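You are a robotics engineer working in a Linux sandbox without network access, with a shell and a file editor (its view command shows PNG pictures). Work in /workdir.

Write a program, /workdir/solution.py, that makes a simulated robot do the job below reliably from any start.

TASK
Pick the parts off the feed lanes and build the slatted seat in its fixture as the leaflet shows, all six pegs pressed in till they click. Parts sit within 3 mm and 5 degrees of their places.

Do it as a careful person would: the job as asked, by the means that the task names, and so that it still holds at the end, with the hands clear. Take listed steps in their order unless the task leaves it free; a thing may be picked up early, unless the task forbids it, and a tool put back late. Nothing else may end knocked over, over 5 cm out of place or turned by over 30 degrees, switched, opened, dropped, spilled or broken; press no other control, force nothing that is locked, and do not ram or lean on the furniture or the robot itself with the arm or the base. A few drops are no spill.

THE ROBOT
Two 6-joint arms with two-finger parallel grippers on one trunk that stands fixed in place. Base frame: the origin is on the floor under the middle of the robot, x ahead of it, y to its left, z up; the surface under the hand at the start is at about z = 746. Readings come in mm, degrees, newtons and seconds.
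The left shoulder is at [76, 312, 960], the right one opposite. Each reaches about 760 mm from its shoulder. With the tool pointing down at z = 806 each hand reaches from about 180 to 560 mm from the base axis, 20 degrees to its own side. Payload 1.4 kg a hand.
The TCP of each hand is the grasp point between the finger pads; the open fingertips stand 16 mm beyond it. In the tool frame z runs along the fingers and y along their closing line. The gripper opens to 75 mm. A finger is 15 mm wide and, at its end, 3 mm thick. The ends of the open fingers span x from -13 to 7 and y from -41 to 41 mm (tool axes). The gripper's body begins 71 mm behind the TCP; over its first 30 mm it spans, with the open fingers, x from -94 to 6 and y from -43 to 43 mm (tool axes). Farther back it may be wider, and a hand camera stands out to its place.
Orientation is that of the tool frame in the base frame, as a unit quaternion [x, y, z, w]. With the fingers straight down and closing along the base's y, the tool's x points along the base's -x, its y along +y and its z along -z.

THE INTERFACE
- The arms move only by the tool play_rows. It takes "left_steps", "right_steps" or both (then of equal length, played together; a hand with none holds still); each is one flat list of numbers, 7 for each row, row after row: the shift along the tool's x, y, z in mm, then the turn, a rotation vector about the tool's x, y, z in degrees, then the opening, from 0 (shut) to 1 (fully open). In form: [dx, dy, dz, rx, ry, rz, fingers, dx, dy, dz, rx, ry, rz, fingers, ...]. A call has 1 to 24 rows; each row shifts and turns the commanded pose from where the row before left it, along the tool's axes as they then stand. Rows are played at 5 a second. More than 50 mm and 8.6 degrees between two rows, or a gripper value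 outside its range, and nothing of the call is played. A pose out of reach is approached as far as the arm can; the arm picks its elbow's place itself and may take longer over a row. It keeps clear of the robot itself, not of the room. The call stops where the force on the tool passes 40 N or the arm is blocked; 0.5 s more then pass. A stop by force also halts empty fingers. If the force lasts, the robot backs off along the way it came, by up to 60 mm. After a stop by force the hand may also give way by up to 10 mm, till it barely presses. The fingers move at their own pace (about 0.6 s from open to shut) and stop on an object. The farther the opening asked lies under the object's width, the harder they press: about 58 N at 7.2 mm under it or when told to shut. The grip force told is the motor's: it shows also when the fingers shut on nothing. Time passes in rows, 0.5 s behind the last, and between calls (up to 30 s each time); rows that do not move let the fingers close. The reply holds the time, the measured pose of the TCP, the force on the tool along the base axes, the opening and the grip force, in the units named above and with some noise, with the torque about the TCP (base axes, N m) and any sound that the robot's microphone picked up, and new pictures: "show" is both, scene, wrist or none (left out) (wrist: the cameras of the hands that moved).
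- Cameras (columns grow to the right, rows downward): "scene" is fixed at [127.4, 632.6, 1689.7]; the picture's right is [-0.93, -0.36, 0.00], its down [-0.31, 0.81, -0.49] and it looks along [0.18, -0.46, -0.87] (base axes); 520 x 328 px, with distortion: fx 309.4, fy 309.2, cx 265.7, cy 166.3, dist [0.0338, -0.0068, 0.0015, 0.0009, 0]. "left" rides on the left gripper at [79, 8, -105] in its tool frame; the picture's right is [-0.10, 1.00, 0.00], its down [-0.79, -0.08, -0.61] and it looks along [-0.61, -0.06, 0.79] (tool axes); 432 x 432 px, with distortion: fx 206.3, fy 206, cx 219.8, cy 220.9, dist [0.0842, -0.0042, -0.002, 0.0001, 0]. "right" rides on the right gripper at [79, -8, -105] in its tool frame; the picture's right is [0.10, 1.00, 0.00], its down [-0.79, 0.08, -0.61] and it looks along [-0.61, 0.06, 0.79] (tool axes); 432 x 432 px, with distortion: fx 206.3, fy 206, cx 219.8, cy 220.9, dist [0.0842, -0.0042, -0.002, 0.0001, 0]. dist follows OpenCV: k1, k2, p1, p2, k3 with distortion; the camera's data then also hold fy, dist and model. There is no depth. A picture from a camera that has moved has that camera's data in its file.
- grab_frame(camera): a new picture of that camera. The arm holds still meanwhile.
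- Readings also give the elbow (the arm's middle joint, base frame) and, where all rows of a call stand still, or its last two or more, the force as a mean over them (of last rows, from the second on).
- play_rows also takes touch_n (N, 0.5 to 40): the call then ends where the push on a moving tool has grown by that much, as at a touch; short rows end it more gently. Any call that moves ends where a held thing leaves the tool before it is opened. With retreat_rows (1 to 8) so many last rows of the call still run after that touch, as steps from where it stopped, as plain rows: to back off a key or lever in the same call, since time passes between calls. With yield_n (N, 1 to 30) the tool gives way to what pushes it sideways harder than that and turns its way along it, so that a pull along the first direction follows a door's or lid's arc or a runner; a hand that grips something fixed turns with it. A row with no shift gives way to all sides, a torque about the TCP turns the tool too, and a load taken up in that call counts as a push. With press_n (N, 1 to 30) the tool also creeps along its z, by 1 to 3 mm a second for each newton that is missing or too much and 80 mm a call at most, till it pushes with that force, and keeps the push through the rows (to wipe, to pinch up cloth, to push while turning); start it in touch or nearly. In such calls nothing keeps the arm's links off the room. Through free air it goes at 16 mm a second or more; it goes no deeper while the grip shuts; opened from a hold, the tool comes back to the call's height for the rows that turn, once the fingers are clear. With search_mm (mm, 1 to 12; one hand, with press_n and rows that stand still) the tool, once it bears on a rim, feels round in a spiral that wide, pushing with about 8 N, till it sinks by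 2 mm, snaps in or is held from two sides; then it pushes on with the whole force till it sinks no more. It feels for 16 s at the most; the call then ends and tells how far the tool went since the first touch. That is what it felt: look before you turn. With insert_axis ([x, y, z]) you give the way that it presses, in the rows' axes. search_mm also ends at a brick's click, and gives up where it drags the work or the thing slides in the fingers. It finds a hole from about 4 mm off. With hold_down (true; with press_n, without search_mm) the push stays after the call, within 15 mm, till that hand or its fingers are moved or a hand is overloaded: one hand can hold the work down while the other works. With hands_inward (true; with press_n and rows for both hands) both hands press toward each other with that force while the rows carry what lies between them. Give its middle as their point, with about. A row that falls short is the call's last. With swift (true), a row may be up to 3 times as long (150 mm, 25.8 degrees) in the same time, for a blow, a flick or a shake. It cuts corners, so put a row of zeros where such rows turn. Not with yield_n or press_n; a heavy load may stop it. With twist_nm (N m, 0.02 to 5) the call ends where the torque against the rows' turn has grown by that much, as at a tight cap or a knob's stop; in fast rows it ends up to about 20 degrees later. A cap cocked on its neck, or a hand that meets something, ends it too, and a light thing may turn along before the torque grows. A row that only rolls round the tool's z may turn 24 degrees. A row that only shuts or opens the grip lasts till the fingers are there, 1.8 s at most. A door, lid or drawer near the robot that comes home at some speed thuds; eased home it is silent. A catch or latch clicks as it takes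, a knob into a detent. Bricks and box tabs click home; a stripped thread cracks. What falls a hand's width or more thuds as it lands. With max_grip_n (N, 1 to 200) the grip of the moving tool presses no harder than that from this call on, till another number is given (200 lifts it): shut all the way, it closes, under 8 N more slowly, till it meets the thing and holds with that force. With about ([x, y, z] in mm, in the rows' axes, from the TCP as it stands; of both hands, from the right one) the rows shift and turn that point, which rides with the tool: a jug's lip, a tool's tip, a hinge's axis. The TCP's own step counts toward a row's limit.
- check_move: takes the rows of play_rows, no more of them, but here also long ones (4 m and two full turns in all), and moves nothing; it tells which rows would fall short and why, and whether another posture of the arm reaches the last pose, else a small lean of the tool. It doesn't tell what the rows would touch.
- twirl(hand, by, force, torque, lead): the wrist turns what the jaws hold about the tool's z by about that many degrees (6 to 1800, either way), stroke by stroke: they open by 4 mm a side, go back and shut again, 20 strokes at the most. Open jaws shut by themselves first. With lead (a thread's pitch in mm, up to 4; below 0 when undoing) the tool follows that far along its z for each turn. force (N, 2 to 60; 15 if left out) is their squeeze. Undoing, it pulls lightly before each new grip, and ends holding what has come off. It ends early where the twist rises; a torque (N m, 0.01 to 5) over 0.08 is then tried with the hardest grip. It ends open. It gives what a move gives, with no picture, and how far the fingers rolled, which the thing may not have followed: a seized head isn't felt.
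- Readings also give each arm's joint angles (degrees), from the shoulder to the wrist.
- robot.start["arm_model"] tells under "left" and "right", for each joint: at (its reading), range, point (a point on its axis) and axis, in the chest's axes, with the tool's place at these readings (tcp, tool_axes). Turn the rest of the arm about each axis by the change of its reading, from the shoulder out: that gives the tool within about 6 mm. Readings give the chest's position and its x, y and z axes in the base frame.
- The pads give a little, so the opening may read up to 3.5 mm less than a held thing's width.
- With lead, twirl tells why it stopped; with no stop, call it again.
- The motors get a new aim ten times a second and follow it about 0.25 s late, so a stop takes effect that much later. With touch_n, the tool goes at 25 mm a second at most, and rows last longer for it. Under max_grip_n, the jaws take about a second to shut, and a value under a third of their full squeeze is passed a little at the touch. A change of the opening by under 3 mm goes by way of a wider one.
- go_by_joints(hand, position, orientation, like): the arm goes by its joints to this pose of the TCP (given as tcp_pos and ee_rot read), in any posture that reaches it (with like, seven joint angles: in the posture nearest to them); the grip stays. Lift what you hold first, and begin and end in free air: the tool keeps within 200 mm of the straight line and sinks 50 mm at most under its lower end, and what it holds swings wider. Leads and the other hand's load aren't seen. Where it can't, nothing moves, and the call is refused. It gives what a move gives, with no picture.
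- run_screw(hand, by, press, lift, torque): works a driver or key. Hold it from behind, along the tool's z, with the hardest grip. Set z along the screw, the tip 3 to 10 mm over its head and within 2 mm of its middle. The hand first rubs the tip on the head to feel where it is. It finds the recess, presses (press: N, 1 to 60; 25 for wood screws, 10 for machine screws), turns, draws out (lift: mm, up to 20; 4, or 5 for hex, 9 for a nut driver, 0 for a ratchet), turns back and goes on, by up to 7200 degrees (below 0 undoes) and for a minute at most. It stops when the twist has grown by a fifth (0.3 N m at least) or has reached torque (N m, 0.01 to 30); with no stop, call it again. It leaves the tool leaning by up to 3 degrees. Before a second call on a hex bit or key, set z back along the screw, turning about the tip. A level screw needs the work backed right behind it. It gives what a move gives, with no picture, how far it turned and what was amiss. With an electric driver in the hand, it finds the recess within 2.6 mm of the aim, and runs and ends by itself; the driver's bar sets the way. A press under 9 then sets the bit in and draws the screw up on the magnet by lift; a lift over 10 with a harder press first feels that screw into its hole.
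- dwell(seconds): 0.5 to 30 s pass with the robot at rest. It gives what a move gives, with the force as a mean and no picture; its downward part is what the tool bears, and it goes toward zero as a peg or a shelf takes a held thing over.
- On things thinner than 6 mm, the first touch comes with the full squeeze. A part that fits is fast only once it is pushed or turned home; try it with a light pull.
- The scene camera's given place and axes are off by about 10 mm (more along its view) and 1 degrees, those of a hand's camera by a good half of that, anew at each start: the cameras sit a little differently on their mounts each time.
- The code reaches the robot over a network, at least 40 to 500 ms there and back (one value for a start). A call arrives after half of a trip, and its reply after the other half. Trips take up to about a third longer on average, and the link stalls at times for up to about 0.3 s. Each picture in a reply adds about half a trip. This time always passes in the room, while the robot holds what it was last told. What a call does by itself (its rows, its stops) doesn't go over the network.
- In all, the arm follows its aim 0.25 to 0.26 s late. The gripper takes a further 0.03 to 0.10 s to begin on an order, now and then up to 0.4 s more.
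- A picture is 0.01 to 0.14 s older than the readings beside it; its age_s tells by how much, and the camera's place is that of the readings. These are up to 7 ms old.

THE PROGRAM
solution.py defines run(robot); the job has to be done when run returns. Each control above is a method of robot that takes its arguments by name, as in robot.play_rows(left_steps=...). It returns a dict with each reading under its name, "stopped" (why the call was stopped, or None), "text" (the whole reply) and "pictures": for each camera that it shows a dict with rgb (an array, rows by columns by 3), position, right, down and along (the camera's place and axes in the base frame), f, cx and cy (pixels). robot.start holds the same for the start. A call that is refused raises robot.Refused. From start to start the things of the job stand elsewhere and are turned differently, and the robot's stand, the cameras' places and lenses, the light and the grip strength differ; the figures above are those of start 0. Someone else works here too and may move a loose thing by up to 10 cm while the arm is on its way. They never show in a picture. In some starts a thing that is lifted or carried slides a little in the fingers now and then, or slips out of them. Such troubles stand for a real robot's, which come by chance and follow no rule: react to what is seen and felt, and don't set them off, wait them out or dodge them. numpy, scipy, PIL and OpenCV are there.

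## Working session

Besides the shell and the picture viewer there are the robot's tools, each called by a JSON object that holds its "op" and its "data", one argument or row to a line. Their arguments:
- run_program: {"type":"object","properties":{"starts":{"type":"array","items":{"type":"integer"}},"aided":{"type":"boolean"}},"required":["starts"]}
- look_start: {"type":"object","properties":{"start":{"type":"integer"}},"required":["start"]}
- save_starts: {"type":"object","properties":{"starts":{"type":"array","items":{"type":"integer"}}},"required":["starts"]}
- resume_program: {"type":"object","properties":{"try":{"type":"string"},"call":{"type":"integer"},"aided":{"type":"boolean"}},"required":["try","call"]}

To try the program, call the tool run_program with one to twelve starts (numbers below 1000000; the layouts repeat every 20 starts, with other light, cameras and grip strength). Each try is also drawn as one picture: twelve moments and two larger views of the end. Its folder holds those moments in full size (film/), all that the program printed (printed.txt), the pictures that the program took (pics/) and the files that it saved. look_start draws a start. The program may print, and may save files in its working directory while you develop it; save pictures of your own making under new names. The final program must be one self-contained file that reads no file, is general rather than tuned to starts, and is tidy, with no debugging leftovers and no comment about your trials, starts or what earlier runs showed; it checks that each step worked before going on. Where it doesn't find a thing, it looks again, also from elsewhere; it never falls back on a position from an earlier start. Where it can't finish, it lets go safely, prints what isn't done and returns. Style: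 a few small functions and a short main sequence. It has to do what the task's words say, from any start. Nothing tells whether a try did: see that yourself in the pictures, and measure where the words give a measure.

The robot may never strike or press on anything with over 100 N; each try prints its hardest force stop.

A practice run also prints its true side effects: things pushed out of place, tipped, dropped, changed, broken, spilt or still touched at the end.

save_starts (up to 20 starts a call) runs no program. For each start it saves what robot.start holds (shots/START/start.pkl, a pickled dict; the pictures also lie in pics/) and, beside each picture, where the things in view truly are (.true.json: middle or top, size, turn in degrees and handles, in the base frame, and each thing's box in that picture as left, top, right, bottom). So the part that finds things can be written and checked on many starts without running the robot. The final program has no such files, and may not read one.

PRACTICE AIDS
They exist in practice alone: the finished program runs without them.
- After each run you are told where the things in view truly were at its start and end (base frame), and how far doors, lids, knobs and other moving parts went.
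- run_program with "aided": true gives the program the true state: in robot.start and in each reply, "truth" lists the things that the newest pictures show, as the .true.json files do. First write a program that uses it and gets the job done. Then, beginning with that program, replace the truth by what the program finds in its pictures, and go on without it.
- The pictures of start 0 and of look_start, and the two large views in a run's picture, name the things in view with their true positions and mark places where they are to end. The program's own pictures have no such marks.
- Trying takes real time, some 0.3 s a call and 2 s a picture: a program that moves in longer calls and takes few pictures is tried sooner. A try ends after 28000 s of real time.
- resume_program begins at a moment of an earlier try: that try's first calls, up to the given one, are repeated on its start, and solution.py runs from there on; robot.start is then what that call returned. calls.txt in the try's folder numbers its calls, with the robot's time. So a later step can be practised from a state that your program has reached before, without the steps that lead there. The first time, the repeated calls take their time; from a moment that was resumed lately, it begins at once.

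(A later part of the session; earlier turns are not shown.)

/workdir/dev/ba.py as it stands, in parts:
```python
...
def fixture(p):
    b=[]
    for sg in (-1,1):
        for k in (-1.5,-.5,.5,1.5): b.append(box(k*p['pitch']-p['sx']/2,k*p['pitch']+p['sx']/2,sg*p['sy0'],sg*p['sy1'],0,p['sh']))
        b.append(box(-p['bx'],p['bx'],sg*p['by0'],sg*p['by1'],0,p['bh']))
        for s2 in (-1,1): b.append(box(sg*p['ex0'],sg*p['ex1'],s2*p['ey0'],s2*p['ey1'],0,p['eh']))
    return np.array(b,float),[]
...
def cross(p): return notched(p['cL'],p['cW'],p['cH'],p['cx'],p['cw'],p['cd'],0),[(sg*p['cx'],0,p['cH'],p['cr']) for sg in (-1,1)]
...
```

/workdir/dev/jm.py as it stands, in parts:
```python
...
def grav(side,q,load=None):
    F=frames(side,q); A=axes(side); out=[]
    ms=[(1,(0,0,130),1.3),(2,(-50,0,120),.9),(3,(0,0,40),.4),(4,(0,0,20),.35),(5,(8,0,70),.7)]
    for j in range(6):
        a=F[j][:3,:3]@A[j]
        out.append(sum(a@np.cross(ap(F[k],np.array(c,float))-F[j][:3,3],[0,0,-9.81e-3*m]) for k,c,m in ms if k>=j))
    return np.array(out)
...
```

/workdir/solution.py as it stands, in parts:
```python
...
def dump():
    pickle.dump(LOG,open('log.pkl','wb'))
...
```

View /workdir/v/a.png

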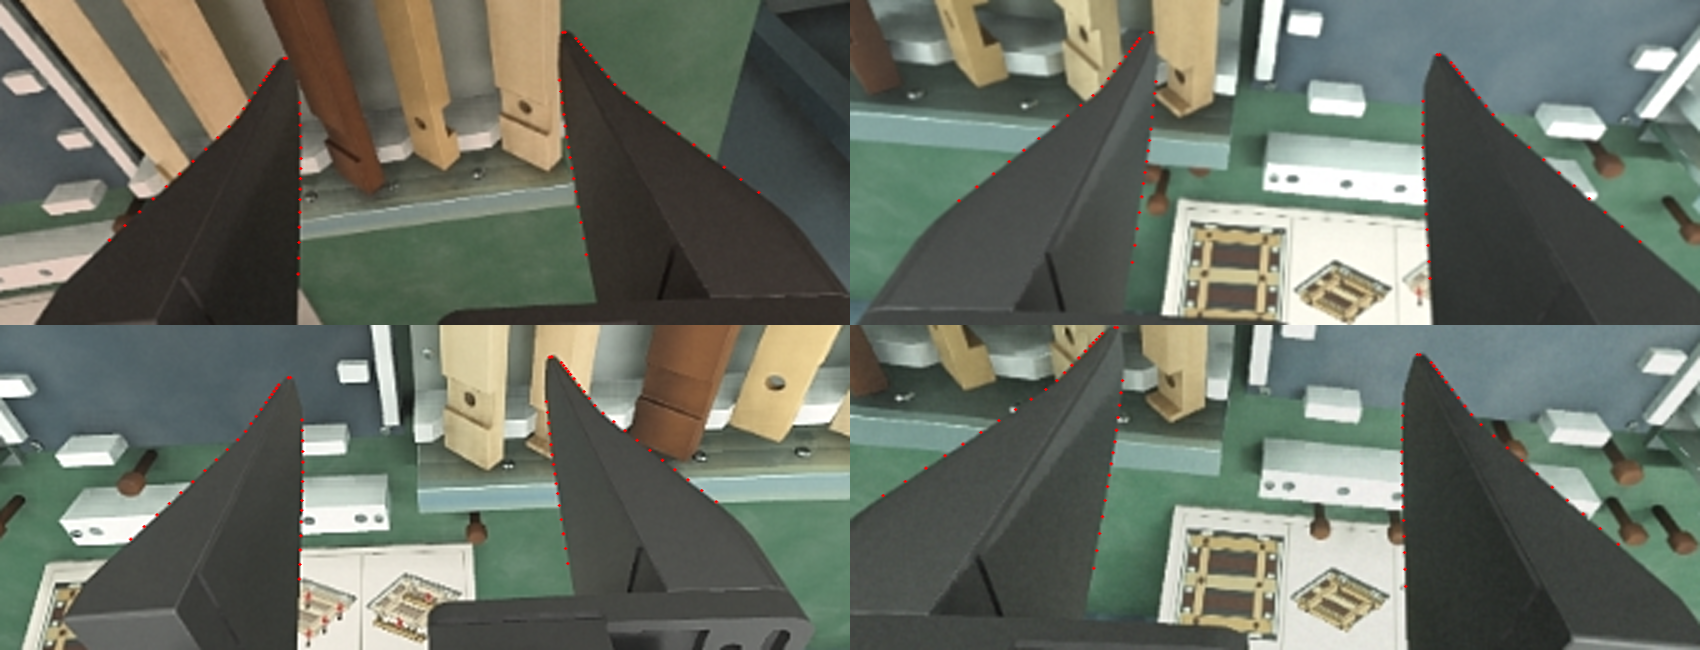

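```bash
mkdir -p /workdir/src && cd /workdir/src && cat > a_geom.py <<'E'
"""Build the slatted seat: five slats, two side rails, two cross rails, six pegs.

Box models of the fixture and the parts are fitted to the edges in the wrist pictures. Each fit also
calibrates the arm that took the picture. Lengths are in mm, angles in degrees, poses are 4 x 4 matrices.
The world frame is that of the fixture: origin in the middle of its plate, x away from the robot, z up.
"""
import itertools

import cv2
import numpy as np
from scipy.spatial.transform import Rotation

inv, norm = np.linalg.inv, np.linalg.norm


class Failed(Exception):
    """A step that cannot be finished."""


# ---------------------------------------------------------------- poses

def pose(x=0, y=0, z=0, rx=0, ry=0, rz=0):
    matrix = np.eye(4)
    matrix[:3, :3] = cv2.Rodrigues(np.radians([rx, ry, rz]))[0]
    matrix[:3, 3] = x, y, z
    return matrix


def twist(matrix):
    """The six numbers from which pose() makes this matrix."""
    return np.r_[matrix[:3, 3], Rotation.from_matrix(matrix[:3, :3]).as_rotvec(degrees=True)]


def apply(matrix, points):
    return np.asarray(points, float) @ matrix[:3, :3].T + matrix[:3, 3]


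def adjoint(matrix):
    """Turns a small twist about the axes of this pose into one about the axes of its parent frame."""
    turn, out = matrix[:3, :3], np.zeros((6, 6))
    out[:3, :3] = out[3:, 3:] = turn
    out[:3, 3:] = np.radians(np.cross(matrix[:3, 3], turn.T).T)
    return out


def spread(*sigma):
    return np.diag(np.square(sigma, dtype=float))


def between(start, end, share):
    step = twist(inv(start) @ end)
    return start @ pose(*step * share)


def grid(*axes):
    return np.array(list(itertools.product(*axes)), float)


def poses(twists):
    out = np.tile(np.eye(4), (len(twists), 1, 1))
    out[:, :3, :3] = Rotation.from_rotvec(twists[:, 3:], degrees=True).as_matrix()
    out[:, :3, 3] = twists[:, :3]
    return out


DOWN = pose(ry=180)


# ---------------------------------------------------------------- shapes

def box(x0, x1, y0, y1, z0, z1):
    return np.sort([[x0, y0, z0], [x1, y1, z1]], axis=0).astype(float)


def inside(boxes, points):
    return ((points[:, None] > boxes[:, 0]) & (points[:, None] < boxes[:, 1])).all(2).any(1)


def hidden(boxes, eye, points):
    """Which points lie behind one of the boxes."""
    ray = points - eye
    ray[abs(ray) < 1e-6] = 1e-6
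    a, b = (boxes[:, 0] - eye) / ray[:, None], (boxes[:, 1] - eye) / ray[:, None]
    enter, leave = np.minimum(a, b).max(2), np.maximum(a, b).min(2)
    return ((enter < leave) & (leave > 0) & (enter < 1 - 0.8 / norm(ray, axis=1)[:, None])).any(1)


def box_edges(boxes, pitch=5):
    """Samples (point, direction, the two faces' normals) on the outer edges of a body made of boxes."""
    axes, out = np.eye(3), []
    for (low, high), a, i, j in itertools.product(boxes, range(3), (0, 1), (0, 1)):
        u, v = (a + 1) % 3, (a + 2) % 3
        one, two = axes[u] * (2 * i - 1), axes[v] * (2 * j - 1)
        count = max(1, round((high[a] - low[a]) / pitch))
        for k in range(count):
            point = low + (high - low) * (axes[a] * (k + 0.5) / count + axes[u] * i + axes[v] * j)
            if not inside(boxes, point + 0.1 * np.array([one - two, two - one, one + two])).any():
                out.append([point, axes[a], one, two])
    return out


def rim_edges(x, z, radius, face=1, wall=0, count=14):
    """Samples round a level circle: the mouth of a hole, or with a wall the end of a cylinder."""
    out = []
    for angle in np.arange(count) * 2 * np.pi / count:
        radial, up = np.array([np.cos(angle), np.sin(angle), 0]), np.array([0, 0, face])
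        out.append([[x, 0, z] + radius * radial, np.cross([0, 0, 1], radial), up, radial if wall else up])
    return out


class Shape:
    def __init__(self, boxes, edges=(), outline=False, bright=False):
        self.boxes, self.outline, self.bright = np.array(boxes).reshape(-1, 2, 3), outline, bright
        self.points, self.along, self.one, self.two = np.array(edges, float).transpose(1, 0, 2)


def bar(size, notch_at, notch_width, notch_depth, holes):
    """A part along x with two notches in its top, or with a negative depth in its underside."""
    length, width, height = np.array(size) / 2
    cuts = [-length, *np.sort([s * notch_at + t * notch_width / 2 for s in (-1, 1) for t in (-1, 1)]), length]
    thin = (-height, height - notch_depth) if notch_depth > 0 else (-height - notch_depth, height)
    boxes = np.array([box(a, b, -width, width, *(thin if k % 2 else (-height, height)))
                      for k, (a, b) in enumerate(zip(cuts, cuts[1:]))])
    rims = [rim_edges(x, thin[1] if abs(x) == notch_at else height, 5.2) for x in holes]
    shape = Shape(boxes, box_edges(boxes) + sum(rims, []))
    shape.size, shape.holes = np.array(size, float), holes
    shape.corners = grid((-length, length), (-width, width), (-height, height))
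    return shape


def fixture_shape():
    boxes = []
    for s in (-1, 1):
        boxes += [box(x - 7, x + 7, s * 112.8, s * 133.4, 0, 8.4) for x in (-87, -29, 29, 87)]
        boxes += [box(s * 138, s * 150.3, y - 19.7, y + 19.7, 0, 23.5) for y in (-90, 90)]
        boxes += [box(-136.4, 136.4, s * 141, s * 152.8, 0, 8.2)]
    return Shape(boxes, box_edges(np.array(boxes), 4), bright=True)


FINGER_OUTSIDE = np.array([[7, 21.3, -45.1], [7, 14.7, -29.3], [7, 7.1, -11], [7, 4.3, 4.8], [7, 2.9, 12.6]])
FINGER_BACK = np.array([[-6.3, 0, 14.9], [-17.2, 0, 2.5], [-25.2, 0, -9.7], [-36.2, 0, -26.4]])
FINGER_TIP = np.array([[6.5, 0.2, 16.2], [6.5, 1.6, 16.2]])
FINGER_ROOT = np.array([[7, 23, -62], [7, 0, -62], [-62, 0, -62]])


def finger_line(line, opening, side):
    return (line + [0, opening / 2, 0]) * [1, side, 1]


def finger_shape(opening):
    """The outline of both fingers as the hand's camera sees it, in the tool frame."""
    edges = []
    for side, line in itertools.product((-1, 1), (FINGER_OUTSIDE, FINGER_BACK, FINGER_TIP)):
        line = finger_line(line, opening, side)
        edges += [[a + t * (b - a), (b - a) / norm(b - a), [0, 0, 0], [0, 0, 0]]
                  for a, b in zip(line, line[1:]) for t in (0.1, 0.3, 0.5, 0.7, 0.9)]
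    return Shape([], edges, outline=True)


FIXTURE = fixture_shape()
SHAPES = {"pale slat": bar((280, 42, 18), 90, 28.2, 5, (-90, 90)),
          "brown slat": bar((280, 42, 18), 90, 28.2, 5, ()),
          "side rail": bar((274, 27, 28), 116, 32.8, 10, (-116, 0, 116)),
          "cross rail": bar((262, 32, 19), 90, 28, -9, (-90, 90))}
TABLE = -10.0
E
cat > b_see.py <<'E'


# ---------------------------------------------------------------- seeing

class Thing:
    """A shape with a pose and its covariance. The pose of a held thing is kept in the camera's frame."""

    def __init__(self, kind, shape, at, cov, held=False):
        self.kind, self.shape, self.pose, self.cov, self.held = kind, shape, at, cov, held
        self.support, self.samples = 0.0, 0


class View:
    """A picture, with the pose of its camera in the world and that pose's covariance."""

    def __init__(self, picture, camera, cov):
        self.rgb, self.pose, self.cov = picture["rgb"].astype(np.float32), camera, cov
        self.lens = np.array([[picture["f"], 0, picture["cx"]], [0, picture["fy"], picture["cy"]], [0, 0, 1]])
        self.dist = np.array(picture["dist"], float)
        self.smooth = cv2.GaussianBlur(self.rgb, (0, 0), 0.6)
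        self.clear = np.zeros(self.rgb.shape[:2], np.float32)
        self.clear[4:-4, 4:-4] = 1

    def project(self, points):
        """Pixels of points given in the camera's frame."""
        depth = np.maximum(points[..., 2], 1)
        x, y = points[..., 0] / depth, points[..., 1] / depth
        r2, (k1, k2, p1, p2) = np.minimum(x * x + y * y, 4), self.dist[:4]
        scale = 1 + k1 * r2 + k2 * r2 * r2
        x, y = x * scale + 2 * p1 * x * y + p2 * (r2 + 2 * x * x), y * scale + p1 * (r2 + 2 * y * y) + 2 * p2 * x * y
        return np.stack([x, y], -1) * np.diag(self.lens)[:2] + self.lens[:2, 2]

    def pixels(self, points):
        return self.project(apply(inv(self.pose), points))

    def rays(self, pixels):
        flat = cv2.undistortPoints(np.array(pixels, float).reshape(-1, 1, 2), self.lens, self.dist)[:, 0]
        return np.c_[flat, np.ones(len(flat))] @ self.pose[:3, :3].T

    def on_level(self, pixels, height):
        rays, eye = self.rays(pixels), self.pose[:3, 3]
        return eye + rays * (height - eye[2]) / rays[:, 2:]

    def mask_hand(self, mount, opening):
        outline = lambda points: np.round(self.project(apply(inv(mount), points))).astype(np.int32)
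        for side in (-1, 1):
            edge = np.vstack([FINGER_ROOT[:1], FINGER_OUTSIDE, FINGER_TIP[::-1], FINGER_BACK, FINGER_ROOT[2:]])
            cv2.fillPoly(self.clear, [outline(finger_line(edge, opening, side))], 0)
        root = outline([[7, y, -52] for y in (-70, 0, 70)])
        cv2.fillPoly(self.clear, [np.vstack([root, [[root[2, 0], 999], [root[0, 0], 999]]]).astype(np.int32)], 0)
        self.clear = cv2.erode(self.clear, np.ones((5, 5)))

    def seen_from(self, thing):
        return thing.pose if thing.held else inv(self.pose) @ thing.pose


def sample(image, pixels):
    pixels = pixels.astype(np.float32)
    flat = pixels.reshape(pixels.shape[0], -1, 2)
    out = cv2.remap(image, flat[..., 0], flat[..., 1], cv2.INTER_LINEAR)
    return out.reshape(pixels.shape[:-1] + image.shape[2:])


def project_edges(view, shape, places, pick=slice(None)):
    """For each place of the shape before the camera: its edge samples' pixels, outward normals and weights."""
    turn, shift = places[:, :3, :3], places[:, None, :3, 3]
    points, one, two = shape.points[pick], shape.one[pick], shape.two[pick]
    at = lambda p: p @ turn.transpose(0, 2, 1) + shift
    pixels = view.project(at(points))
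    along = view.project(at(points + 0.5 * shape.along[pick])) - pixels
    length = norm(along, axis=-1, keepdims=True) + 1e-9
    normal = along[..., ::-1] * [1, -1] / length
    outward = view.project(at(points + 0.3 * (one + two))) - pixels
    normal *= np.where((outward * normal).sum(-1, keepdims=True) < 0, -1, 1)
    sight = -shift @ turn - points
    sight /= norm(sight, axis=-1, keepdims=True)
    a, b = (sight * one).sum(-1), (sight * two).sum(-1)
    rounded = (one * two).sum(-1).round(3) % 1 > 0
    contour = np.where(rounded, a * b < 0, (np.minimum(a, b) < 0) & (np.maximum(a, b) > 0.08))
    crease = (np.minimum(a, b) > 0.15) & ~rounded & (not shape.bright)
    weight = np.ones_like(a) if shape.outline else contour + 0.6 * crease
    return pixels, normal, weight * (length[..., 0] > 0.1) * (at(points)[..., 2] > 15) * (sample(view.clear, pixels) > 0.9)


def rate(view, shape, places, blur, most=160):
    """How well the picture's edges agree with the shape at each of these places before the camera."""
    image = cv2.GaussianBlur(np.sqrt(view.rgb + 10), (0, 0), blur)
    gx, gy = (cv2.Sobel(image, -1, *order) * blur for order in ((1, 0), (0, 1)))
    pick = np.random.default_rng(0).permutation(len(shape.points))[:most * 3]
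    scores = []
    for chunk in np.array_split(places, len(places) // 400 + 1):
        pixels, normal, weight = project_edges(view, shape, chunk, pick)
        x, y, nx, ny = sample(gx, pixels), sample(gy, pixels), normal[..., :1], normal[..., 1:]
        across, along = x * nx + y * ny, norm(x * ny - y * nx, axis=-1)
        across = np.maximum(-across.sum(-1), 0) / 3 ** 0.5 if shape.bright else norm(across, axis=-1)
        scores.append(((np.sqrt(across) - np.sqrt(along)) * weight).sum(1) / (weight.sum(1) + 0.08 * len(pick)))
    return np.concatenate(scores)


def find_edges(view, shape, pixels, normal, reach):
    """The offset along each normal to the likeliest edge in the picture, and that edge's strength."""
    steps = np.arange(-int(2.5 * reach + 1.5) - 0.5, int(2.5 * reach + 1.5) + 0.6, 0.5)
    line = pixels[:, None] + normal[:, None] * steps[:, None]
    profile = sum(sample(view.smooth, line + k * normal[:, None, ::-1] * [1, -1]) for k in (-1, 0, 1)) / 3
    slope, steps = profile[:, 2:] - profile[:, :-2], steps[2:-2]
    slope = np.maximum(-slope.mean(2), 0) if shape.bright else norm(slope, axis=2) / 3 ** 0.5
    before, here, after = slope[:, :-2], slope[:, 1:-1], slope[:, 2:]
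    peak = (here >= before) & (here > after) & (here > (12 if shape.bright else 3.5))
    best = (np.arange(len(here)), (peak * np.sqrt(here) * np.exp(-0.5 * (steps / reach) ** 2)).argmax(1))
    fine = 0.25 * (before - after)[best] / np.minimum((before - 2 * here + after)[best], -1e-6)
    return steps[best[1]] + fine, (here * peak)[best]


def match(view, thing, things, reach):
    """Pair the thing's visible edge samples with edges in the picture."""
    place = view.seen_from(thing)
    pixels, normal, weight = (a[0] for a in project_edges(view, thing.shape, place[None]))
    index = np.flatnonzero(weight)
    for other in things:
        if len(index) and len(other.shape.boxes):
            back = inv(view.seen_from(other))
            index = index[~hidden(other.shape.boxes, back[:3, 3], apply(back @ place, thing.shape.points[index]))]
    thing.samples, thing.support = len(index), 0.0
    if len(index) < 6:
        return None
    offset, strength = find_edges(view, thing.shape, pixels[index], normal[index], reach)
    thing.support = np.average((strength > 0) & (abs(offset) < 0.9), weights=weight[index] ** 3)
    found = pixels[index] + normal[index] * offset[:, None]
    return thing.shape.points[index], found, normal[index], weight[index] * np.minimum(strength / 20, 1)


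def linearise(view, place, points, found, normal):
    """The pixel errors of matched samples, and their derivatives by a twist of the thing."""
    error = lambda p: ((view.project(apply(place, p)) - found) * normal).sum(1)
    now = error(points)
    by_shift = np.array([error(points + 0.01 * axis) - now for axis in np.eye(3)]).T / 0.01
    return now, np.c_[by_shift, np.radians(np.cross(points, by_shift))]


def fit(view, things, reaches=(3, 2, 1.5, 1, 1), scenery=()):
    """Move the camera and the things, each within its covariance, until their edges lie on the picture's."""
    items = [view, *things]
    first, prior = [inv(item.pose) for item in items], [inv(item.cov) for item in items]
    for reach in reaches:
        matches = [match(view, thing, [*things, *scenery], reach) for thing in things]
        for _ in range(2):
            info, pull = np.zeros((len(items) * 6,) * 2), np.zeros(len(items) * 6)
            for k, item in enumerate(items):
                own = np.arange(6) + 6 * k
                info[np.ix_(own, own)] += prior[k]
                pull[own] += prior[k] @ twist(first[k] @ item.pose)
                if k and matches[k - 1]:
                    place = view.seen_from(item)
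                    error, slope = linearise(view, place, *matches[k - 1][:3])
                    slope = np.c_[-slope @ adjoint(inv(place)) * (not item.held), slope]
                    weight, both = matches[k - 1][3] / (1 + (2 * error / reach) ** 2), np.r_[0:6, own]
                    info[np.ix_(both, both)] += slope.T @ (slope * weight[:, None])
                    pull[both] += slope.T @ (weight * error)
            for item, step in zip(items, -np.linalg.solve(info, pull).reshape(-1, 6)):
                item.pose = item.pose @ pose(*step)
    cov = inv(info)
    for k, item in enumerate(items):
        item.cov = cov[6 * k:6 * k + 6, 6 * k:6 * k + 6]
E
cat > c_arm.py <<'E'


# ---------------------------------------------------------------- the arms

JOINT_RANGE = np.array([[-148, 173], [-88, 118], [22, 175], [-88, 88], [2, 178], [-118, 118]], float)
LINK_MASSES = ((1, (0, 0, 130), 1.3), (2, (-50, 0, 120), 0.9), (3, (0, 0, 40), 0.4), (4, (0, 0, 20), 0.35),
               (5, (8, 0, 70), 0.7))


def joint_axes(side):
    return np.array([(0, 0, -side), (0, 1, 0), (0, 1, 0), (0, 1, 0), (-side, 0, 0), (0, 0, -side)], float)


def link_frames(side, joints):
    """The frame behind each joint and last that of the tool, in the robot's base frame."""
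    links = ((60, 300 * side, 960), (20, 0, 0), (0, 0, 264), (-60, 0, 245), (0, 0, 73.7), (0, 0, 0))
    frames = [np.eye(4)]
    for link, axis, angle in zip(links, joint_axes(side), joints - [0, 0, 0, 0, 90, 0]):
        frames.append(frames[-1] @ pose(*link, *axis * angle))
    return frames[1:] + [frames[-1] @ pose(44, 0, 166.5)]


def solve_joints(side, tool):
    """The joint angles for a tool pose in the base frame; beyond reach, the elbow's leaves its range."""
    x, z = tool[:3, 0], tool[:3, 2]
    wrist = tool[:3, 3] - 166.5 * z - 44 * x - [60, 300 * side, 960]
    yaw = np.arctan2(wrist[1], wrist[0])
    out, across = np.array([np.cos(yaw), np.sin(yaw), 0]), np.array([-np.sin(yaw), np.cos(yaw), 0])
    pitch = np.arctan2(z @ out, z[2]) % (2 * np.pi)
    r, h = wrist @ out - 20 - 73.7 * np.sin(pitch), wrist[2] - 73.7 * np.cos(pitch)
    bend = np.arccos(np.clip((r * r + h * h - 264 ** 2 - 252.2 ** 2) / (2 * 264 * 252.2), -1, 1))
    shoulder = np.arctan2(r, h) - np.arctan2(252.2 * np.sin(bend), 264 + 252.2 * np.cos(bend))
    elbow, unrolled = bend + np.arctan2(60, 245), np.cos(pitch) * out - [0, 0, np.sin(pitch)]
    roll = np.arctan2(x @ np.cross(z, unrolled), x @ unrolled)
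    lean = np.arcsin(np.clip(z @ across, -1, 1))
    return np.degrees([-side * yaw, shoulder, elbow, pitch - shoulder - elbow, np.pi / 2 + side * lean, -side * roll])


def joint_slack(joints):
    return min((joints - JOINT_RANGE[:, 0]).min(), (JOINT_RANGE[:, 1] - joints).min())


def gravity_torques(side, joints):
    frames = np.array(link_frames(side, joints)[:6])
    axes, moments = np.einsum("jab,jb->ja", frames[:, :3, :3], joint_axes(side)), np.zeros((6, 3))
    for link, centre, mass in LINK_MASSES:
        moments[:link + 1] += (apply(frames[link], centre) - frames[:link + 1, :3, 3]) * mass * 9.81e-3
    return moments[:, 0] * axes[:, 1] - moments[:, 1] * axes[:, 0]


class Calibration:
    """A Kalman filter for where an arm's camera truly is at given joint readings.

    Its state: the base's shift and turn, the joints' offsets, their flex under the arm's weight, the
    camera's shift on its mount, and a rest that only holds near the last posture.
    """
    REST = np.array([1.0, 1.0, 1.0, 0.25, 0.25, 0.25])

    def __init__(self, side, mount):
        self.side, self.mount, self.base, self.joints = side, mount, np.eye(4), np.zeros(6)
        self.state = np.r_[np.zeros(10), 0, 0.1, 0.1, 1.2, 2, 0, np.zeros(12)]
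        self.cov = spread(15, 15, 4, 3, 1, 1, 2, 2, 2, 4, 0.01, 0.2, 0.3, 0.7, 0.7, 0.01,
                          1.5, 1.5, 1.5, 0.5, 0.5, 0.5, *self.REST)

    def camera(self, joints, state=None, torques=None):
        s = self.state if state is None else state
        torques = gravity_torques(self.side, joints) if torques is None else torques
        tool = link_frames(self.side, joints + s[4:10] + s[10:16] * torques)[-1]
        return pose(*s[:3], rz=s[3]) @ self.base @ tool @ self.mount @ pose(*s[16:22] + s[22:])

    def predict(self, joints):
        """The camera's pose and covariance."""
        keep = 0.9 * np.exp(-norm(joints - self.joints) / 30)
        fade = np.r_[np.ones(22), [keep] * 6]
        self.state, self.joints = self.state * fade, joints
        self.cov = self.cov * np.outer(fade, fade) + spread(*np.zeros(22), *self.REST) * (1 - keep ** 2)
        torques = gravity_torques(self.side, joints)
        self.guess = self.camera(joints, None, torques)
        self.slope = np.array([twist(inv(self.guess) @ self.camera(joints, self.state + 0.01 * axis, torques))
                               for axis in np.eye(28)]).T / 0.01
        return self.guess, self.slope @ self.cov @ self.slope.T

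    def update(self, view):
        before = self.slope @ self.cov @ self.slope.T
        gain = self.cov @ self.slope.T @ inv(before)
        self.state = self.state + gain @ twist(inv(self.guess) @ view.pose)
        self.cov = self.cov - gain @ (before - view.cov) @ gain.T


class Arm:
    """One arm. Its moves take true tool poses in the world frame."""

    def __init__(self, robot, name):
        self.robot, self.name, self.side = robot, name, 1 if name == "left" else -1
        self.load, self.fingers, self.heard = None, 1.0, ""
        self.read(robot.start)
        picture = robot.start["pictures"][name]
        camera = pose(*picture["position"], *Rotation.from_matrix(
            np.array([picture["right"], picture["down"], picture["along"]]).T).as_rotvec(degrees=True))
        self.calibration = Calibration(self.side, inv(self.reading) @ camera)

    def read(self, reply):
        turn = Rotation.from_quat(reply[self.name + "_ee_rot"]).as_rotvec(degrees=True)
        self.reading = pose(*reply[self.name + "_tcp_pos"], *turn)
        self.joints = solve_joints(self.side, self.reading)
        self.opening, self.reply = reply[self.name + "_grip_width"], reply
        self.force = np.array(reply[self.name + "_ft_force"])

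    @property
    def mount(self):
        return self.calibration.mount

    def tool(self, joints=None):
        return self.calibration.camera(self.joints if joints is None else joints) @ inv(self.mount)

    def reading_for(self, goal):
        """The pose that the arm reads when its tool truly is at the goal."""
        reading = inv(self.calibration.base) @ goal
        for _ in range(3):
            joints = solve_joints(self.side, reading)
            reading = link_frames(self.side, joints)[-1] @ inv(self.tool(joints)) @ goal
        return reading

    def slack(self, goal):
        return joint_slack(solve_joints(self.side, self.reading_for(goal)))

    def play(self, path, wait=0, **options):
        """Play a path of readings. It starts at the present one, so a push that the arm exerts stays."""
        rows, last = [], self.reading
        for point in path:
            step = twist(inv(last) @ point)
            count = int(max(norm(step[:3]) / 45, norm(step[3:]) / 8)) + 1
            points = [between(last, point, k / count) for k in range(count + 1)]
            rows += [[*twist(inv(a) @ b), self.fingers] for a, b in zip(points, points[1:])]
            last = point
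        rows += [[0, 0, 0, 0, 0, 0, self.fingers]] * wait
        for k in range(0, len(rows), 24):
            steps = {self.name + "_steps": [float(v) for row in rows[k:k + 24] for v in row]}
            self.read(self.robot.play_rows(**steps, **options))
            self.heard += self.reply["text"]
            if self.reply["stopped"]:
                return False
        return True

    def move(self, *goals, speed=30, **options):
        """Go through the goals in straight lines, at that many mm a row."""
        path, last = [], self.reading
        for goal in map(self.reading_for, goals):
            count = int(norm(goal[:3, 3] - last[:3, 3]) / speed) + 1
            path += [between(last, goal, (k + 1) / count) for k in range(count)]
            last = goal
        return self.play(path, **options)

    def swing(self, goal):
        """Go to the goal by the joints, starting and stopping softly."""
        change = solve_joints(self.side, self.reading_for(goal)) - self.joints
        count = int(max(abs(change[:3]).max() / 4, abs(change).max() / 6)) + 2
        shares = (1 - np.cos(np.linspace(0, np.pi, count + 1)[1:])) / 2
        return self.play([link_frames(self.side, self.joints + change * share)[-1] for share in shares])

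    def settle(self, goal, within=0.7, tries=6):
        """Move to the goal, and on against the joints' friction until the readings agree."""
        for _ in range(tries):
            miss = twist(inv(self.tool()) @ goal)
            if norm(miss[:3]) < within and norm(miss[3:]) < 0.4 * within or not self.move(goal):
                break

    def grip(self, opening, **options):
        wait = 2 + int(abs(opening / 75 - self.fingers) * 4)
        self.fingers = min(opening / 75, 1.0)
        self.play([], wait=wait, **options)

    def picture(self):
        return self.robot.grab_frame(camera=self.name)["pictures"][self.name]

    def view(self, picture=None, joints=None):
        view = View(picture or self.picture(), *self.calibration.predict(self.joints if joints is None else joints))
        view.mask_hand(self.mount, self.opening)
        return view
E
cat > d_survey.py <<'E'


# ---------------------------------------------------------------- finding the work

SLOTS = {"pale slat": [pose(x, 0, 9, rz=90) for x in (-116, 0, 116)],
         "brown slat": [pose(x, 0, 9, rz=90) for x in (-58, 58)],
         "side rail": [pose(0, y, 27) for y in (-90, 90)],
         "cross rail": [pose(x, 0, 31.5, rz=90) for x in (-116, 116)]}
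RIGID = spread(*[1e-3] * 6)


class Cell:
    """The arms and all that is known to lie on the table."""

    def __init__(self, robot):
        self.robot, self.arms = robot, [Arm(robot, "right"), Arm(robot, "left")]
        self.fixture = Thing("fixture", FIXTURE, np.eye(4), RIGID)
        self.loose, self.placed = [], []

    def things(self):
        return [self.fixture, *self.placed, *self.loose]

    def look(self, arm, reaches=(3, 2, 1.5, 1, 1), view=None):
        """Take a picture, and correct the arm's calibration and the things' poses by it."""
        view = view or arm.view()
        self.fixture.pose, self.fixture.cov = np.eye(4), RIGID
        fit(view, self.things() + [arm.load] * bool(arm.load), reaches)
        arm.calibration.update(view)
        return view


def calibrate_mount(arm, pictures):
    """Find the camera's place on the hand from the fingers' outline, which is the same in all pictures."""
    view = View({**pictures[0], "rgb": np.mean([p["rgb"] for p in pictures], axis=0)}, np.eye(4), RIGID)
    shape, steps = finger_shape(arm.opening), np.arange(-12, 12.1, 1.5)
    places = poses(grid(steps, steps, 2 * steps, [0], [0], [0])) @ inv(arm.mount)
    fingers = Thing("fingers", shape, places[rate(view, shape, places, 1.5).argmax()], spread(4, 4, 4, 0.5, 0.5, 0.5), True)
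    fit(view, [fingers], (3, 2, 2, 1.5, 1, 1, 1))
    arm.calibration.mount = inv(fingers.pose)
    return fingers.support


def best_fit(view, thing, places, blur, reaches, tries=4):
    """Fit the thing from the best rated of these places before the camera, and return the best fit."""
    results = []
    for index in np.argsort(-rate(view, thing.shape, places, blur))[:tries]:
        trial = Thing(thing.kind, thing.shape, places[index], thing.cov, True)
        fit(view, [trial], reaches)
        results.append(trial)
    return max(results, key=lambda trial: trial.support * trial.samples / (trial.samples + 30))


def find_fixture(arm):
    """Look over the table for the fixture, and put the world frame on it."""
    for x, y, z in ((290, 70, 990), (370, 70, 970), (290, 220, 990), (220, 0, 990)):
        arm.calibration.base = np.eye(4)
        arm.swing(pose(x, y * arm.side, z) @ DOWN)
        view = arm.view()
        places = poses(grid(np.arange(250, 560, 8), np.arange(-200, 200, 8), [750], [0], [0], np.arange(-16, 17, 4)))
        best = places[rate(view, FIXTURE, inv(view.pose) @ places, 3, 50).argmax()]
        steps = np.arange(-8, 9, 4)
        places = best @ poses(grid(steps, steps, 2 * steps, steps / 2, steps / 2, steps / 2))
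        found = best_fit(view, Thing("fixture", FIXTURE, None, spread(20, 20, 20, 4, 4, 4)), inv(view.pose) @ places,
                         2, (5, 4, 3, 2, 1.5, 1, 1))
        if found.support > 0.7 and found.samples > 150:
            seen = twist(view.pose @ found.pose)
            arm.calibration.base = inv(pose(*seen[:2], 750))
            return view, found.pose
    raise Failed("the fixture was not found")


def lane_views(arm):
    """Tool poses from which the camera sees the fixture and then the arm's feed lane, face on."""
    lane = 335 if arm.side > 0 else -290
    return [pose(-30, 60 * arm.side, 170) @ DOWN, pose(-10, 20 * arm.side, 140) @ pose(rz=-75 * arm.side) @ DOWN,
            pose(-40, lane - 120, 190) @ pose(rx=15) @ DOWN, pose(-50, lane, 190) @ pose(rx=15) @ DOWN]


def lane_pose(kind, x, y):
    """Where a part lies in the V-shaped rests of a lane."""
    return pose(x, y, 20 + SHAPES[kind].size[1:].sum() / 8 ** 0.5, rx=45)


def is_dark(view, thing):
    top = [[x, 0, thing.shape.size[2] / 2] for x in range(-60, 61, 10)]
    pixels = view.project(apply(view.seen_from(thing), top))[None]
    colour = np.median(sample(view.rgb, pixels)[sample(view.clear, pixels) > 0], axis=0)
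    return colour[1] < 0.72 * colour[0] and colour[1] < 120


def scan_lane(cell, views, side):
    """Find the parts that lie on the lane at this side of the fixture."""
    places, peaks = grid(range(-12, 13, 6), side * np.arange(170, 540, 2.0)), []
    for kind in ("pale slat", "side rail", "cross rail"):
        trials = np.array([lane_pose(kind, *place) for place in places])
        score = sum(rate(view, SHAPES[kind], inv(view.pose) @ trials, 1.2) for view in views)
        peaks += [(score[k], kind, trials[k]) for k in np.argsort(-score)[:150]]
    for _, kind, at in sorted(peaks, key=lambda peak: -peak[0]):
        if all(abs(at[1, 3] - other.pose[1, 3]) > 45 for other in cell.loose):
            view = max(views, key=lambda v: -abs(v.pose[1, 3] + 110 - at[1, 3]))
            part = Thing(kind, SHAPES[kind], inv(view.pose) @ at, spread(4, 3, 3, 2, 0.5, 0.5), True)
            fit(View.copy(view), [part])
            if part.support > 0.6:
                kind = "brown slat" if kind == "pale slat" and is_dark(view, part) else kind
                cell.loose.append(Thing(kind, SHAPES[kind], view.pose @ part.pose, spread(3, 2, 2, 1.5, 0.5, 0.5)))


def survey(cell, arm):
    """Calibrate the arm on the fixture and find the parts on its lane."""
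    first, seen = find_fixture(arm)
    shots = [(arm.joints, None)]
    for goal in lane_views(arm):
        arm.swing(goal)
        shots.append((arm.joints, arm.picture()))
    calibrate_mount(arm, [picture for _, picture in shots[1:]])
    first.pose, first.cov = arm.calibration.predict(shots[0][0])
    first.pose, first.cov = inv(seen), spread(1, 1, 1, 0.2, 0.2, 0.2)
    arm.calibration.update(first)
    views = [cell.look(arm, (4, 3, 2, 1.5, 1, 1), arm.view(picture, joints)) for joints, picture in shots[1:]]
    scan_lane(cell, views[-2:], arm.side)
    park(arm)


def park(arm):
    arm.swing(arm.calibration.base @ pose(270, 400 * arm.side, 970) @ DOWN)
E
sed -i 's/fit(View.copy(view), \[part\])/fit(view, [part])/' d_survey.py
cat > z_debug.py <<'E'


import pickle as _pk, traceback as _tb
_LOG = []
_N = [0]
np.set_printoptions(suppress=True, linewidth=200, precision=2)
def _draw(view, things, sc=2):
    im = cv2.resize(view.rgb[..., ::-1].astype('u1'), None, fx=sc, fy=sc, interpolation=cv2.INTER_CUBIC)
    for th in things:
        keep = th.support, th.samples
        m = match(view, th, things, 1)
        th.support, th.samples = keep
        if m:
            for p, z, w in zip(view.project(apply(view.seen_from(th), m[0])), m[1], m[3]):
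                cv2.circle(im, tuple((((p + .5) * sc - .5) * 16).astype(int)), 14, (0, 200, 0) if w > 0 and norm(p - z) < .9 else (0, 0, 255), -1, cv2.LINE_AA, 4)
    return im
_look = Cell.look
def _look2(self, arm, *a, **k):
    view = _look(self, arm, *a, **k)
    _N[0] += 1
    ths = self.things() + [arm.load] * bool(arm.load)
    print(f"  look{_N[0]} {arm.name} t={arm.reply['t']} c={_C[0]} innov", twist(inv(arm.calibration.guess) @ view.pose).round(1), ' '.join(f"{t.kind[:2]}{'*' if t.held else ''}{t.support:.2f}/{t.samples}" for t in ths if t.samples > 5))
    cv2.imwrite(f'look{_N[0]:03d}.jpg', _draw(view, ths))
    _LOG.append(dict(n=_N[0], arm=arm.name, joints=arm.calibration.joints, opening=arm.opening, pose=view.pose, cov=view.cov, rgb=view.rgb.astype('u1'), mount=arm.mount,
                     things=[(t.kind, t.pose, t.held, t.support) for t in ths]))
    return view
Cell.look = _look2
_C = [0]
class _Spy:
    def __init__(s, robot): s._r = robot; s.start = robot.start; s.Refused = robot.Refused; s.truth = robot.start.get('truth')
    def __getattr__(s, n):
        def f(**k):
            r = getattr(s._r, n)(**k); _C[0] += 1
            if r.get('truth'): s.truth = r['truth']
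            extra = [l for l in r['text'].split('\n') if n != 'grab_frame' and not l.startswith(('t:', 'left_', 'right_', 'chest', 'left joints', 'right joints', 'pictures'))]
            if extra: print(f'  [call {_C[0]} t={r.get("t")}]', ' | '.join(extra))
            return r
        return f
_run = run
def run(robot):
    try:
        _run(_Spy(robot))
    except Exception:
        print(_tb.format_exc())
    _pk.dump(_LOG, open('log.pkl', 'wb'))
E
cat > y_main.py <<'E'


def run(robot):
    cell = Cell(robot)
    for arm in cell.arms:
        park(arm)
    for arm in cell.arms:
        survey(cell, arm)
        print(arm.calibration.state, twist(inv(arm.calibration.base)), twist(arm.mount))
    for part in cell.loose:
        print(part.kind, twist(part.pose))
E
cat > /workdir/mk.sh <<'E'
cd /workdir/src; cat [a-y]_*.py > ../lib.py
if [ "$1" = final ]; then cp ../lib.py ../solution.py; else cat ../lib.py ${1:-} z_debug.py > ../solution.py; fi
python3 -m py_compile ../solution.py
E
cd /workdir; sh mk.sh; python3 - <<'E'
from lib import *
import pickle,time
np.set_printoptions(suppress=True,precision=2)
class R: pass
for s in (0,1):
    r=R(); r.start=pickle.load(open(f'shots/{s}/start.pkl','rb'))
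    for n in ('left','right'):
        a=Arm(r,n); m=a.mount; t=time.time(); q=calibrate_mount(a,[r.start['pictures'][n]]); print(q,twist(inv(m)@a.mount),time.time()-t,a.joints,gravity_torques(a.side,a.joints))
import sys; sys.path.insert(0,'dev'); import jm; print(jm.grav(a.side,a.joints))
E
```

```text
0.9875 [-0.49 -0.56 -1.83 -0.05  0.1   0.38] 0.21854424476623535 [-35.46   5.54 102.08  72.08  90.63 -35.23] [ 0.    5.43  4.69 -0.04 -0.04  0.  ]
0.9 [-6.17  0.63  2.04  0.08  0.05  0.18] 0.26488614082336426 [33.51 19.86 84.17 75.9  90.32 33.16] [ 0.    7.31  4.68 -0.04  0.03  0.  ]
1.0 [  1.9    1.36 -11.1   -0.22  -0.01  -0.14] 0.26689720153808594 [11.49 16.14 89.03 74.63 89.57 11.49] [ 0.    6.83  4.68 -0.05  0.02 -0.  ]
0.9875 [-3.35 -0.27  4.98 -0.45  0.09 -0.31] 0.21633243560791016 [-22.28   5.71 102.18  72.17  90.77 -22.28] [ 0.    5.44  4.67 -0.05 -0.03  0.  ]
[ 0.    5.44  4.67 -0.05 -0.03  0.  ]
```

```bash
cd /workdir && cat mk.sh && wc -l src/*.py && cat src/a_geom.py
```

```text
cd /workdir/src; cat [a-y]_*.py > ../lib.py
if [ "$1" = final ]; then cp ../lib.py ../solution.py; else cat ../lib.py ${1:-} z_debug.py > ../solution.py; fi
python3 -m py_compile ../solution.py
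  165 src/a_geom.py
  163 src/b_see.py
  179 src/c_arm.py
  125 src/d_survey.py
   11 src/y_main.py
   45 src/z_debug.py
  688 total
"""Build the slatted seat: five slats, two side rails, two cross rails, six pegs.

Box models of the fixture and the parts are fitted to the edges in the wrist pictures. Each fit also
calibrates the arm that took the picture. Lengths are in mm, angles in degrees, poses are 4 x 4 matrices.
The world frame is that of the fixture: origin in the middle of its plate, x away from the robot, z up.
"""
import itertools

import cv2
import numpy as np
from scipy.spatial.transform import Rotation

inv, norm = np.linalg.inv, np.linalg.norm


class Failed(Exception):
    """A step that cannot be finished."""


# ---------------------------------------------------------------- poses

def pose(x=0, y=0, z=0, rx=0, ry=0, rz=0):
    matrix = np.eye(4)
    matrix[:3, :3] = cv2.Rodrigues(np.radians([rx, ry, rz]))[0]
    matrix[:3, 3] = x, y, z
    return matrix


def twist(matrix):
    """The six numbers from which pose() makes this matrix."""
    return np.r_[matrix[:3, 3], Rotation.from_matrix(matrix[:3, :3]).as_rotvec(degrees=True)]


def apply(matrix, points):
    return np.asarray(points, float) @ matrix[:3, :3].T + matrix[:3, 3]


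def adjoint(matrix):
    """Turns a small twist about the axes of this pose into one about the axes of its parent frame."""
    turn, out = matrix[:3, :3], np.zeros((6, 6))
    out[:3, :3] = out[3:, 3:] = turn
    out[:3, 3:] = np.radians(np.cross(matrix[:3, 3], turn.T).T)
    return out


def spread(*sigma):
    return np.diag(np.square(sigma, dtype=float))


def between(start, end, share):
    step = twist(inv(start) @ end)
    return start @ pose(*step * share)


def grid(*axes):
    return np.array(list(itertools.product(*axes)), float)


def poses(twists):
    out = np.tile(np.eye(4), (len(twists), 1, 1))
    out[:, :3, :3] = Rotation.from_rotvec(twists[:, 3:], degrees=True).as_matrix()
    out[:, :3, 3] = twists[:, :3]
    return out


DOWN = pose(ry=180)


# ---------------------------------------------------------------- shapes

def box(x0, x1, y0, y1, z0, z1):
    return np.sort([[x0, y0, z0], [x1, y1, z1]], axis=0).astype(float)


def inside(boxes, points):
    return ((points[:, None] > boxes[:, 0]) & (points[:, None] < boxes[:, 1])).all(2).any(1)


def hidden(boxes, eye, points):
    """Which points lie behind one of the boxes."""
    ray = points - eye
    ray[abs(ray) < 1e-6] = 1e-6
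    a, b = (boxes[:, 0] - eye) / ray[:, None], (boxes[:, 1] - eye) / ray[:, None]
    enter, leave = np.minimum(a, b).max(2), np.maximum(a, b).min(2)
    return ((enter < leave) & (leave > 0) & (enter < 1 - 0.8 / norm(ray, axis=1)[:, None])).any(1)


def box_edges(boxes, pitch=5):
    """Samples (point, direction, the two faces' normals) on the outer edges of a body made of boxes."""
    axes, out = np.eye(3), []
    for (low, high), a, i, j in itertools.product(boxes, range(3), (0, 1), (0, 1)):
        u, v = (a + 1) % 3, (a + 2) % 3
        one, two = axes[u] * (2 * i - 1), axes[v] * (2 * j - 1)
        count = max(1, round((high[a] - low[a]) / pitch))
        for k in range(count):
            point = low + (high - low) * (axes[a] * (k + 0.5) / count + axes[u] * i + axes[v] * j)
            if not inside(boxes, point + 0.1 * np.array([one - two, two - one, one + two])).any():
                out.append([point, axes[a], one, two])
    return out


def rim_edges(x, z, radius, face=1, wall=0, count=14):
    """Samples round a level circle: the mouth of a hole, or with a wall the end of a cylinder."""
    out = []
    for angle in np.arange(count) * 2 * np.pi / count:
        radial, up = np.array([np.cos(angle), np.sin(angle), 0]), np.array([0, 0, face])
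        out.append([[x, 0, z] + radius * radial, np.cross([0, 0, 1], radial), up, radial if wall else up])
    return out


class Shape:
    def __init__(self, boxes, edges=(), outline=False, bright=False):
        self.boxes, self.outline, self.bright = np.array(boxes).reshape(-1, 2, 3), outline, bright
        self.points, self.along, self.one, self.two = np.array(edges, float).transpose(1, 0, 2)


def bar(size, notch_at, notch_width, notch_depth, holes):
    """A part along x with two notches in its top, or with a negative depth in its underside."""
    length, width, height = np.array(size) / 2
    cuts = [-length, *np.sort([s * notch_at + t * notch_width / 2 for s in (-1, 1) for t in (-1, 1)]), length]
    thin = (-height, height - notch_depth) if notch_depth > 0 else (-height - notch_depth, height)
    boxes = np.array([box(a, b, -width, width, *(thin if k % 2 else (-height, height)))
                      for k, (a, b) in enumerate(zip(cuts, cuts[1:]))])
    rims = [rim_edges(x, thin[1] if abs(x) == notch_at else height, 5.2) for x in holes]
    shape = Shape(boxes, box_edges(boxes) + sum(rims, []))
    shape.size, shape.holes = np.array(size, float), holes
    shape.corners = grid((-length, length), (-width, width), (-height, height))
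    return shape


def fixture_shape():
    boxes = []
    for s in (-1, 1):
        boxes += [box(x - 7, x + 7, s * 112.8, s * 133.4, 0, 8.4) for x in (-87, -29, 29, 87)]
        boxes += [box(s * 138, s * 150.3, y - 19.7, y + 19.7, 0, 23.5) for y in (-90, 90)]
        boxes += [box(-136.4, 136.4, s * 141, s * 152.8, 0, 8.2)]
    return Shape(boxes, box_edges(np.array(boxes), 4), bright=True)


FINGER_OUTSIDE = np.array([[7, 21.3, -45.1], [7, 14.7, -29.3], [7, 7.1, -11], [7, 4.3, 4.8], [7, 2.9, 12.6]])
FINGER_BACK = np.array([[-6.3, 0, 14.9], [-17.2, 0, 2.5], [-25.2, 0, -9.7], [-36.2, 0, -26.4]])
FINGER_TIP = np.array([[6.5, 0.2, 16.2], [6.5, 1.6, 16.2]])
FINGER_ROOT = np.array([[7, 23, -62], [7, 0, -62], [-62, 0, -62]])


def finger_line(line, opening, side):
    return (line + [0, opening / 2, 0]) * [1, side, 1]


def finger_shape(opening):
    """The outline of both fingers as the hand's camera sees it, in the tool frame."""
    edges = []
    for side, line in itertools.product((-1, 1), (FINGER_OUTSIDE, FINGER_BACK, FINGER_TIP)):
        line = finger_line(line, opening, side)
        edges += [[a + t * (b - a), (b - a) / norm(b - a), [0, 0, 0], [0, 0, 0]]
                  for a, b in zip(line, line[1:]) for t in (0.1, 0.3, 0.5, 0.7, 0.9)]
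    return Shape([], edges, outline=True)


FIXTURE = fixture_shape()
SHAPES = {"pale slat": bar((280, 42, 18), 90, 28.2, 5, (-90, 90)),
          "brown slat": bar((280, 42, 18), 90, 28.2, 5, ()),
          "side rail": bar((274, 27, 28), 116, 32.8, 10, (-116, 0, 116)),
          "cross rail": bar((262, 32, 19), 90, 28, -9, (-90, 90))}
TABLE = -10.0
```

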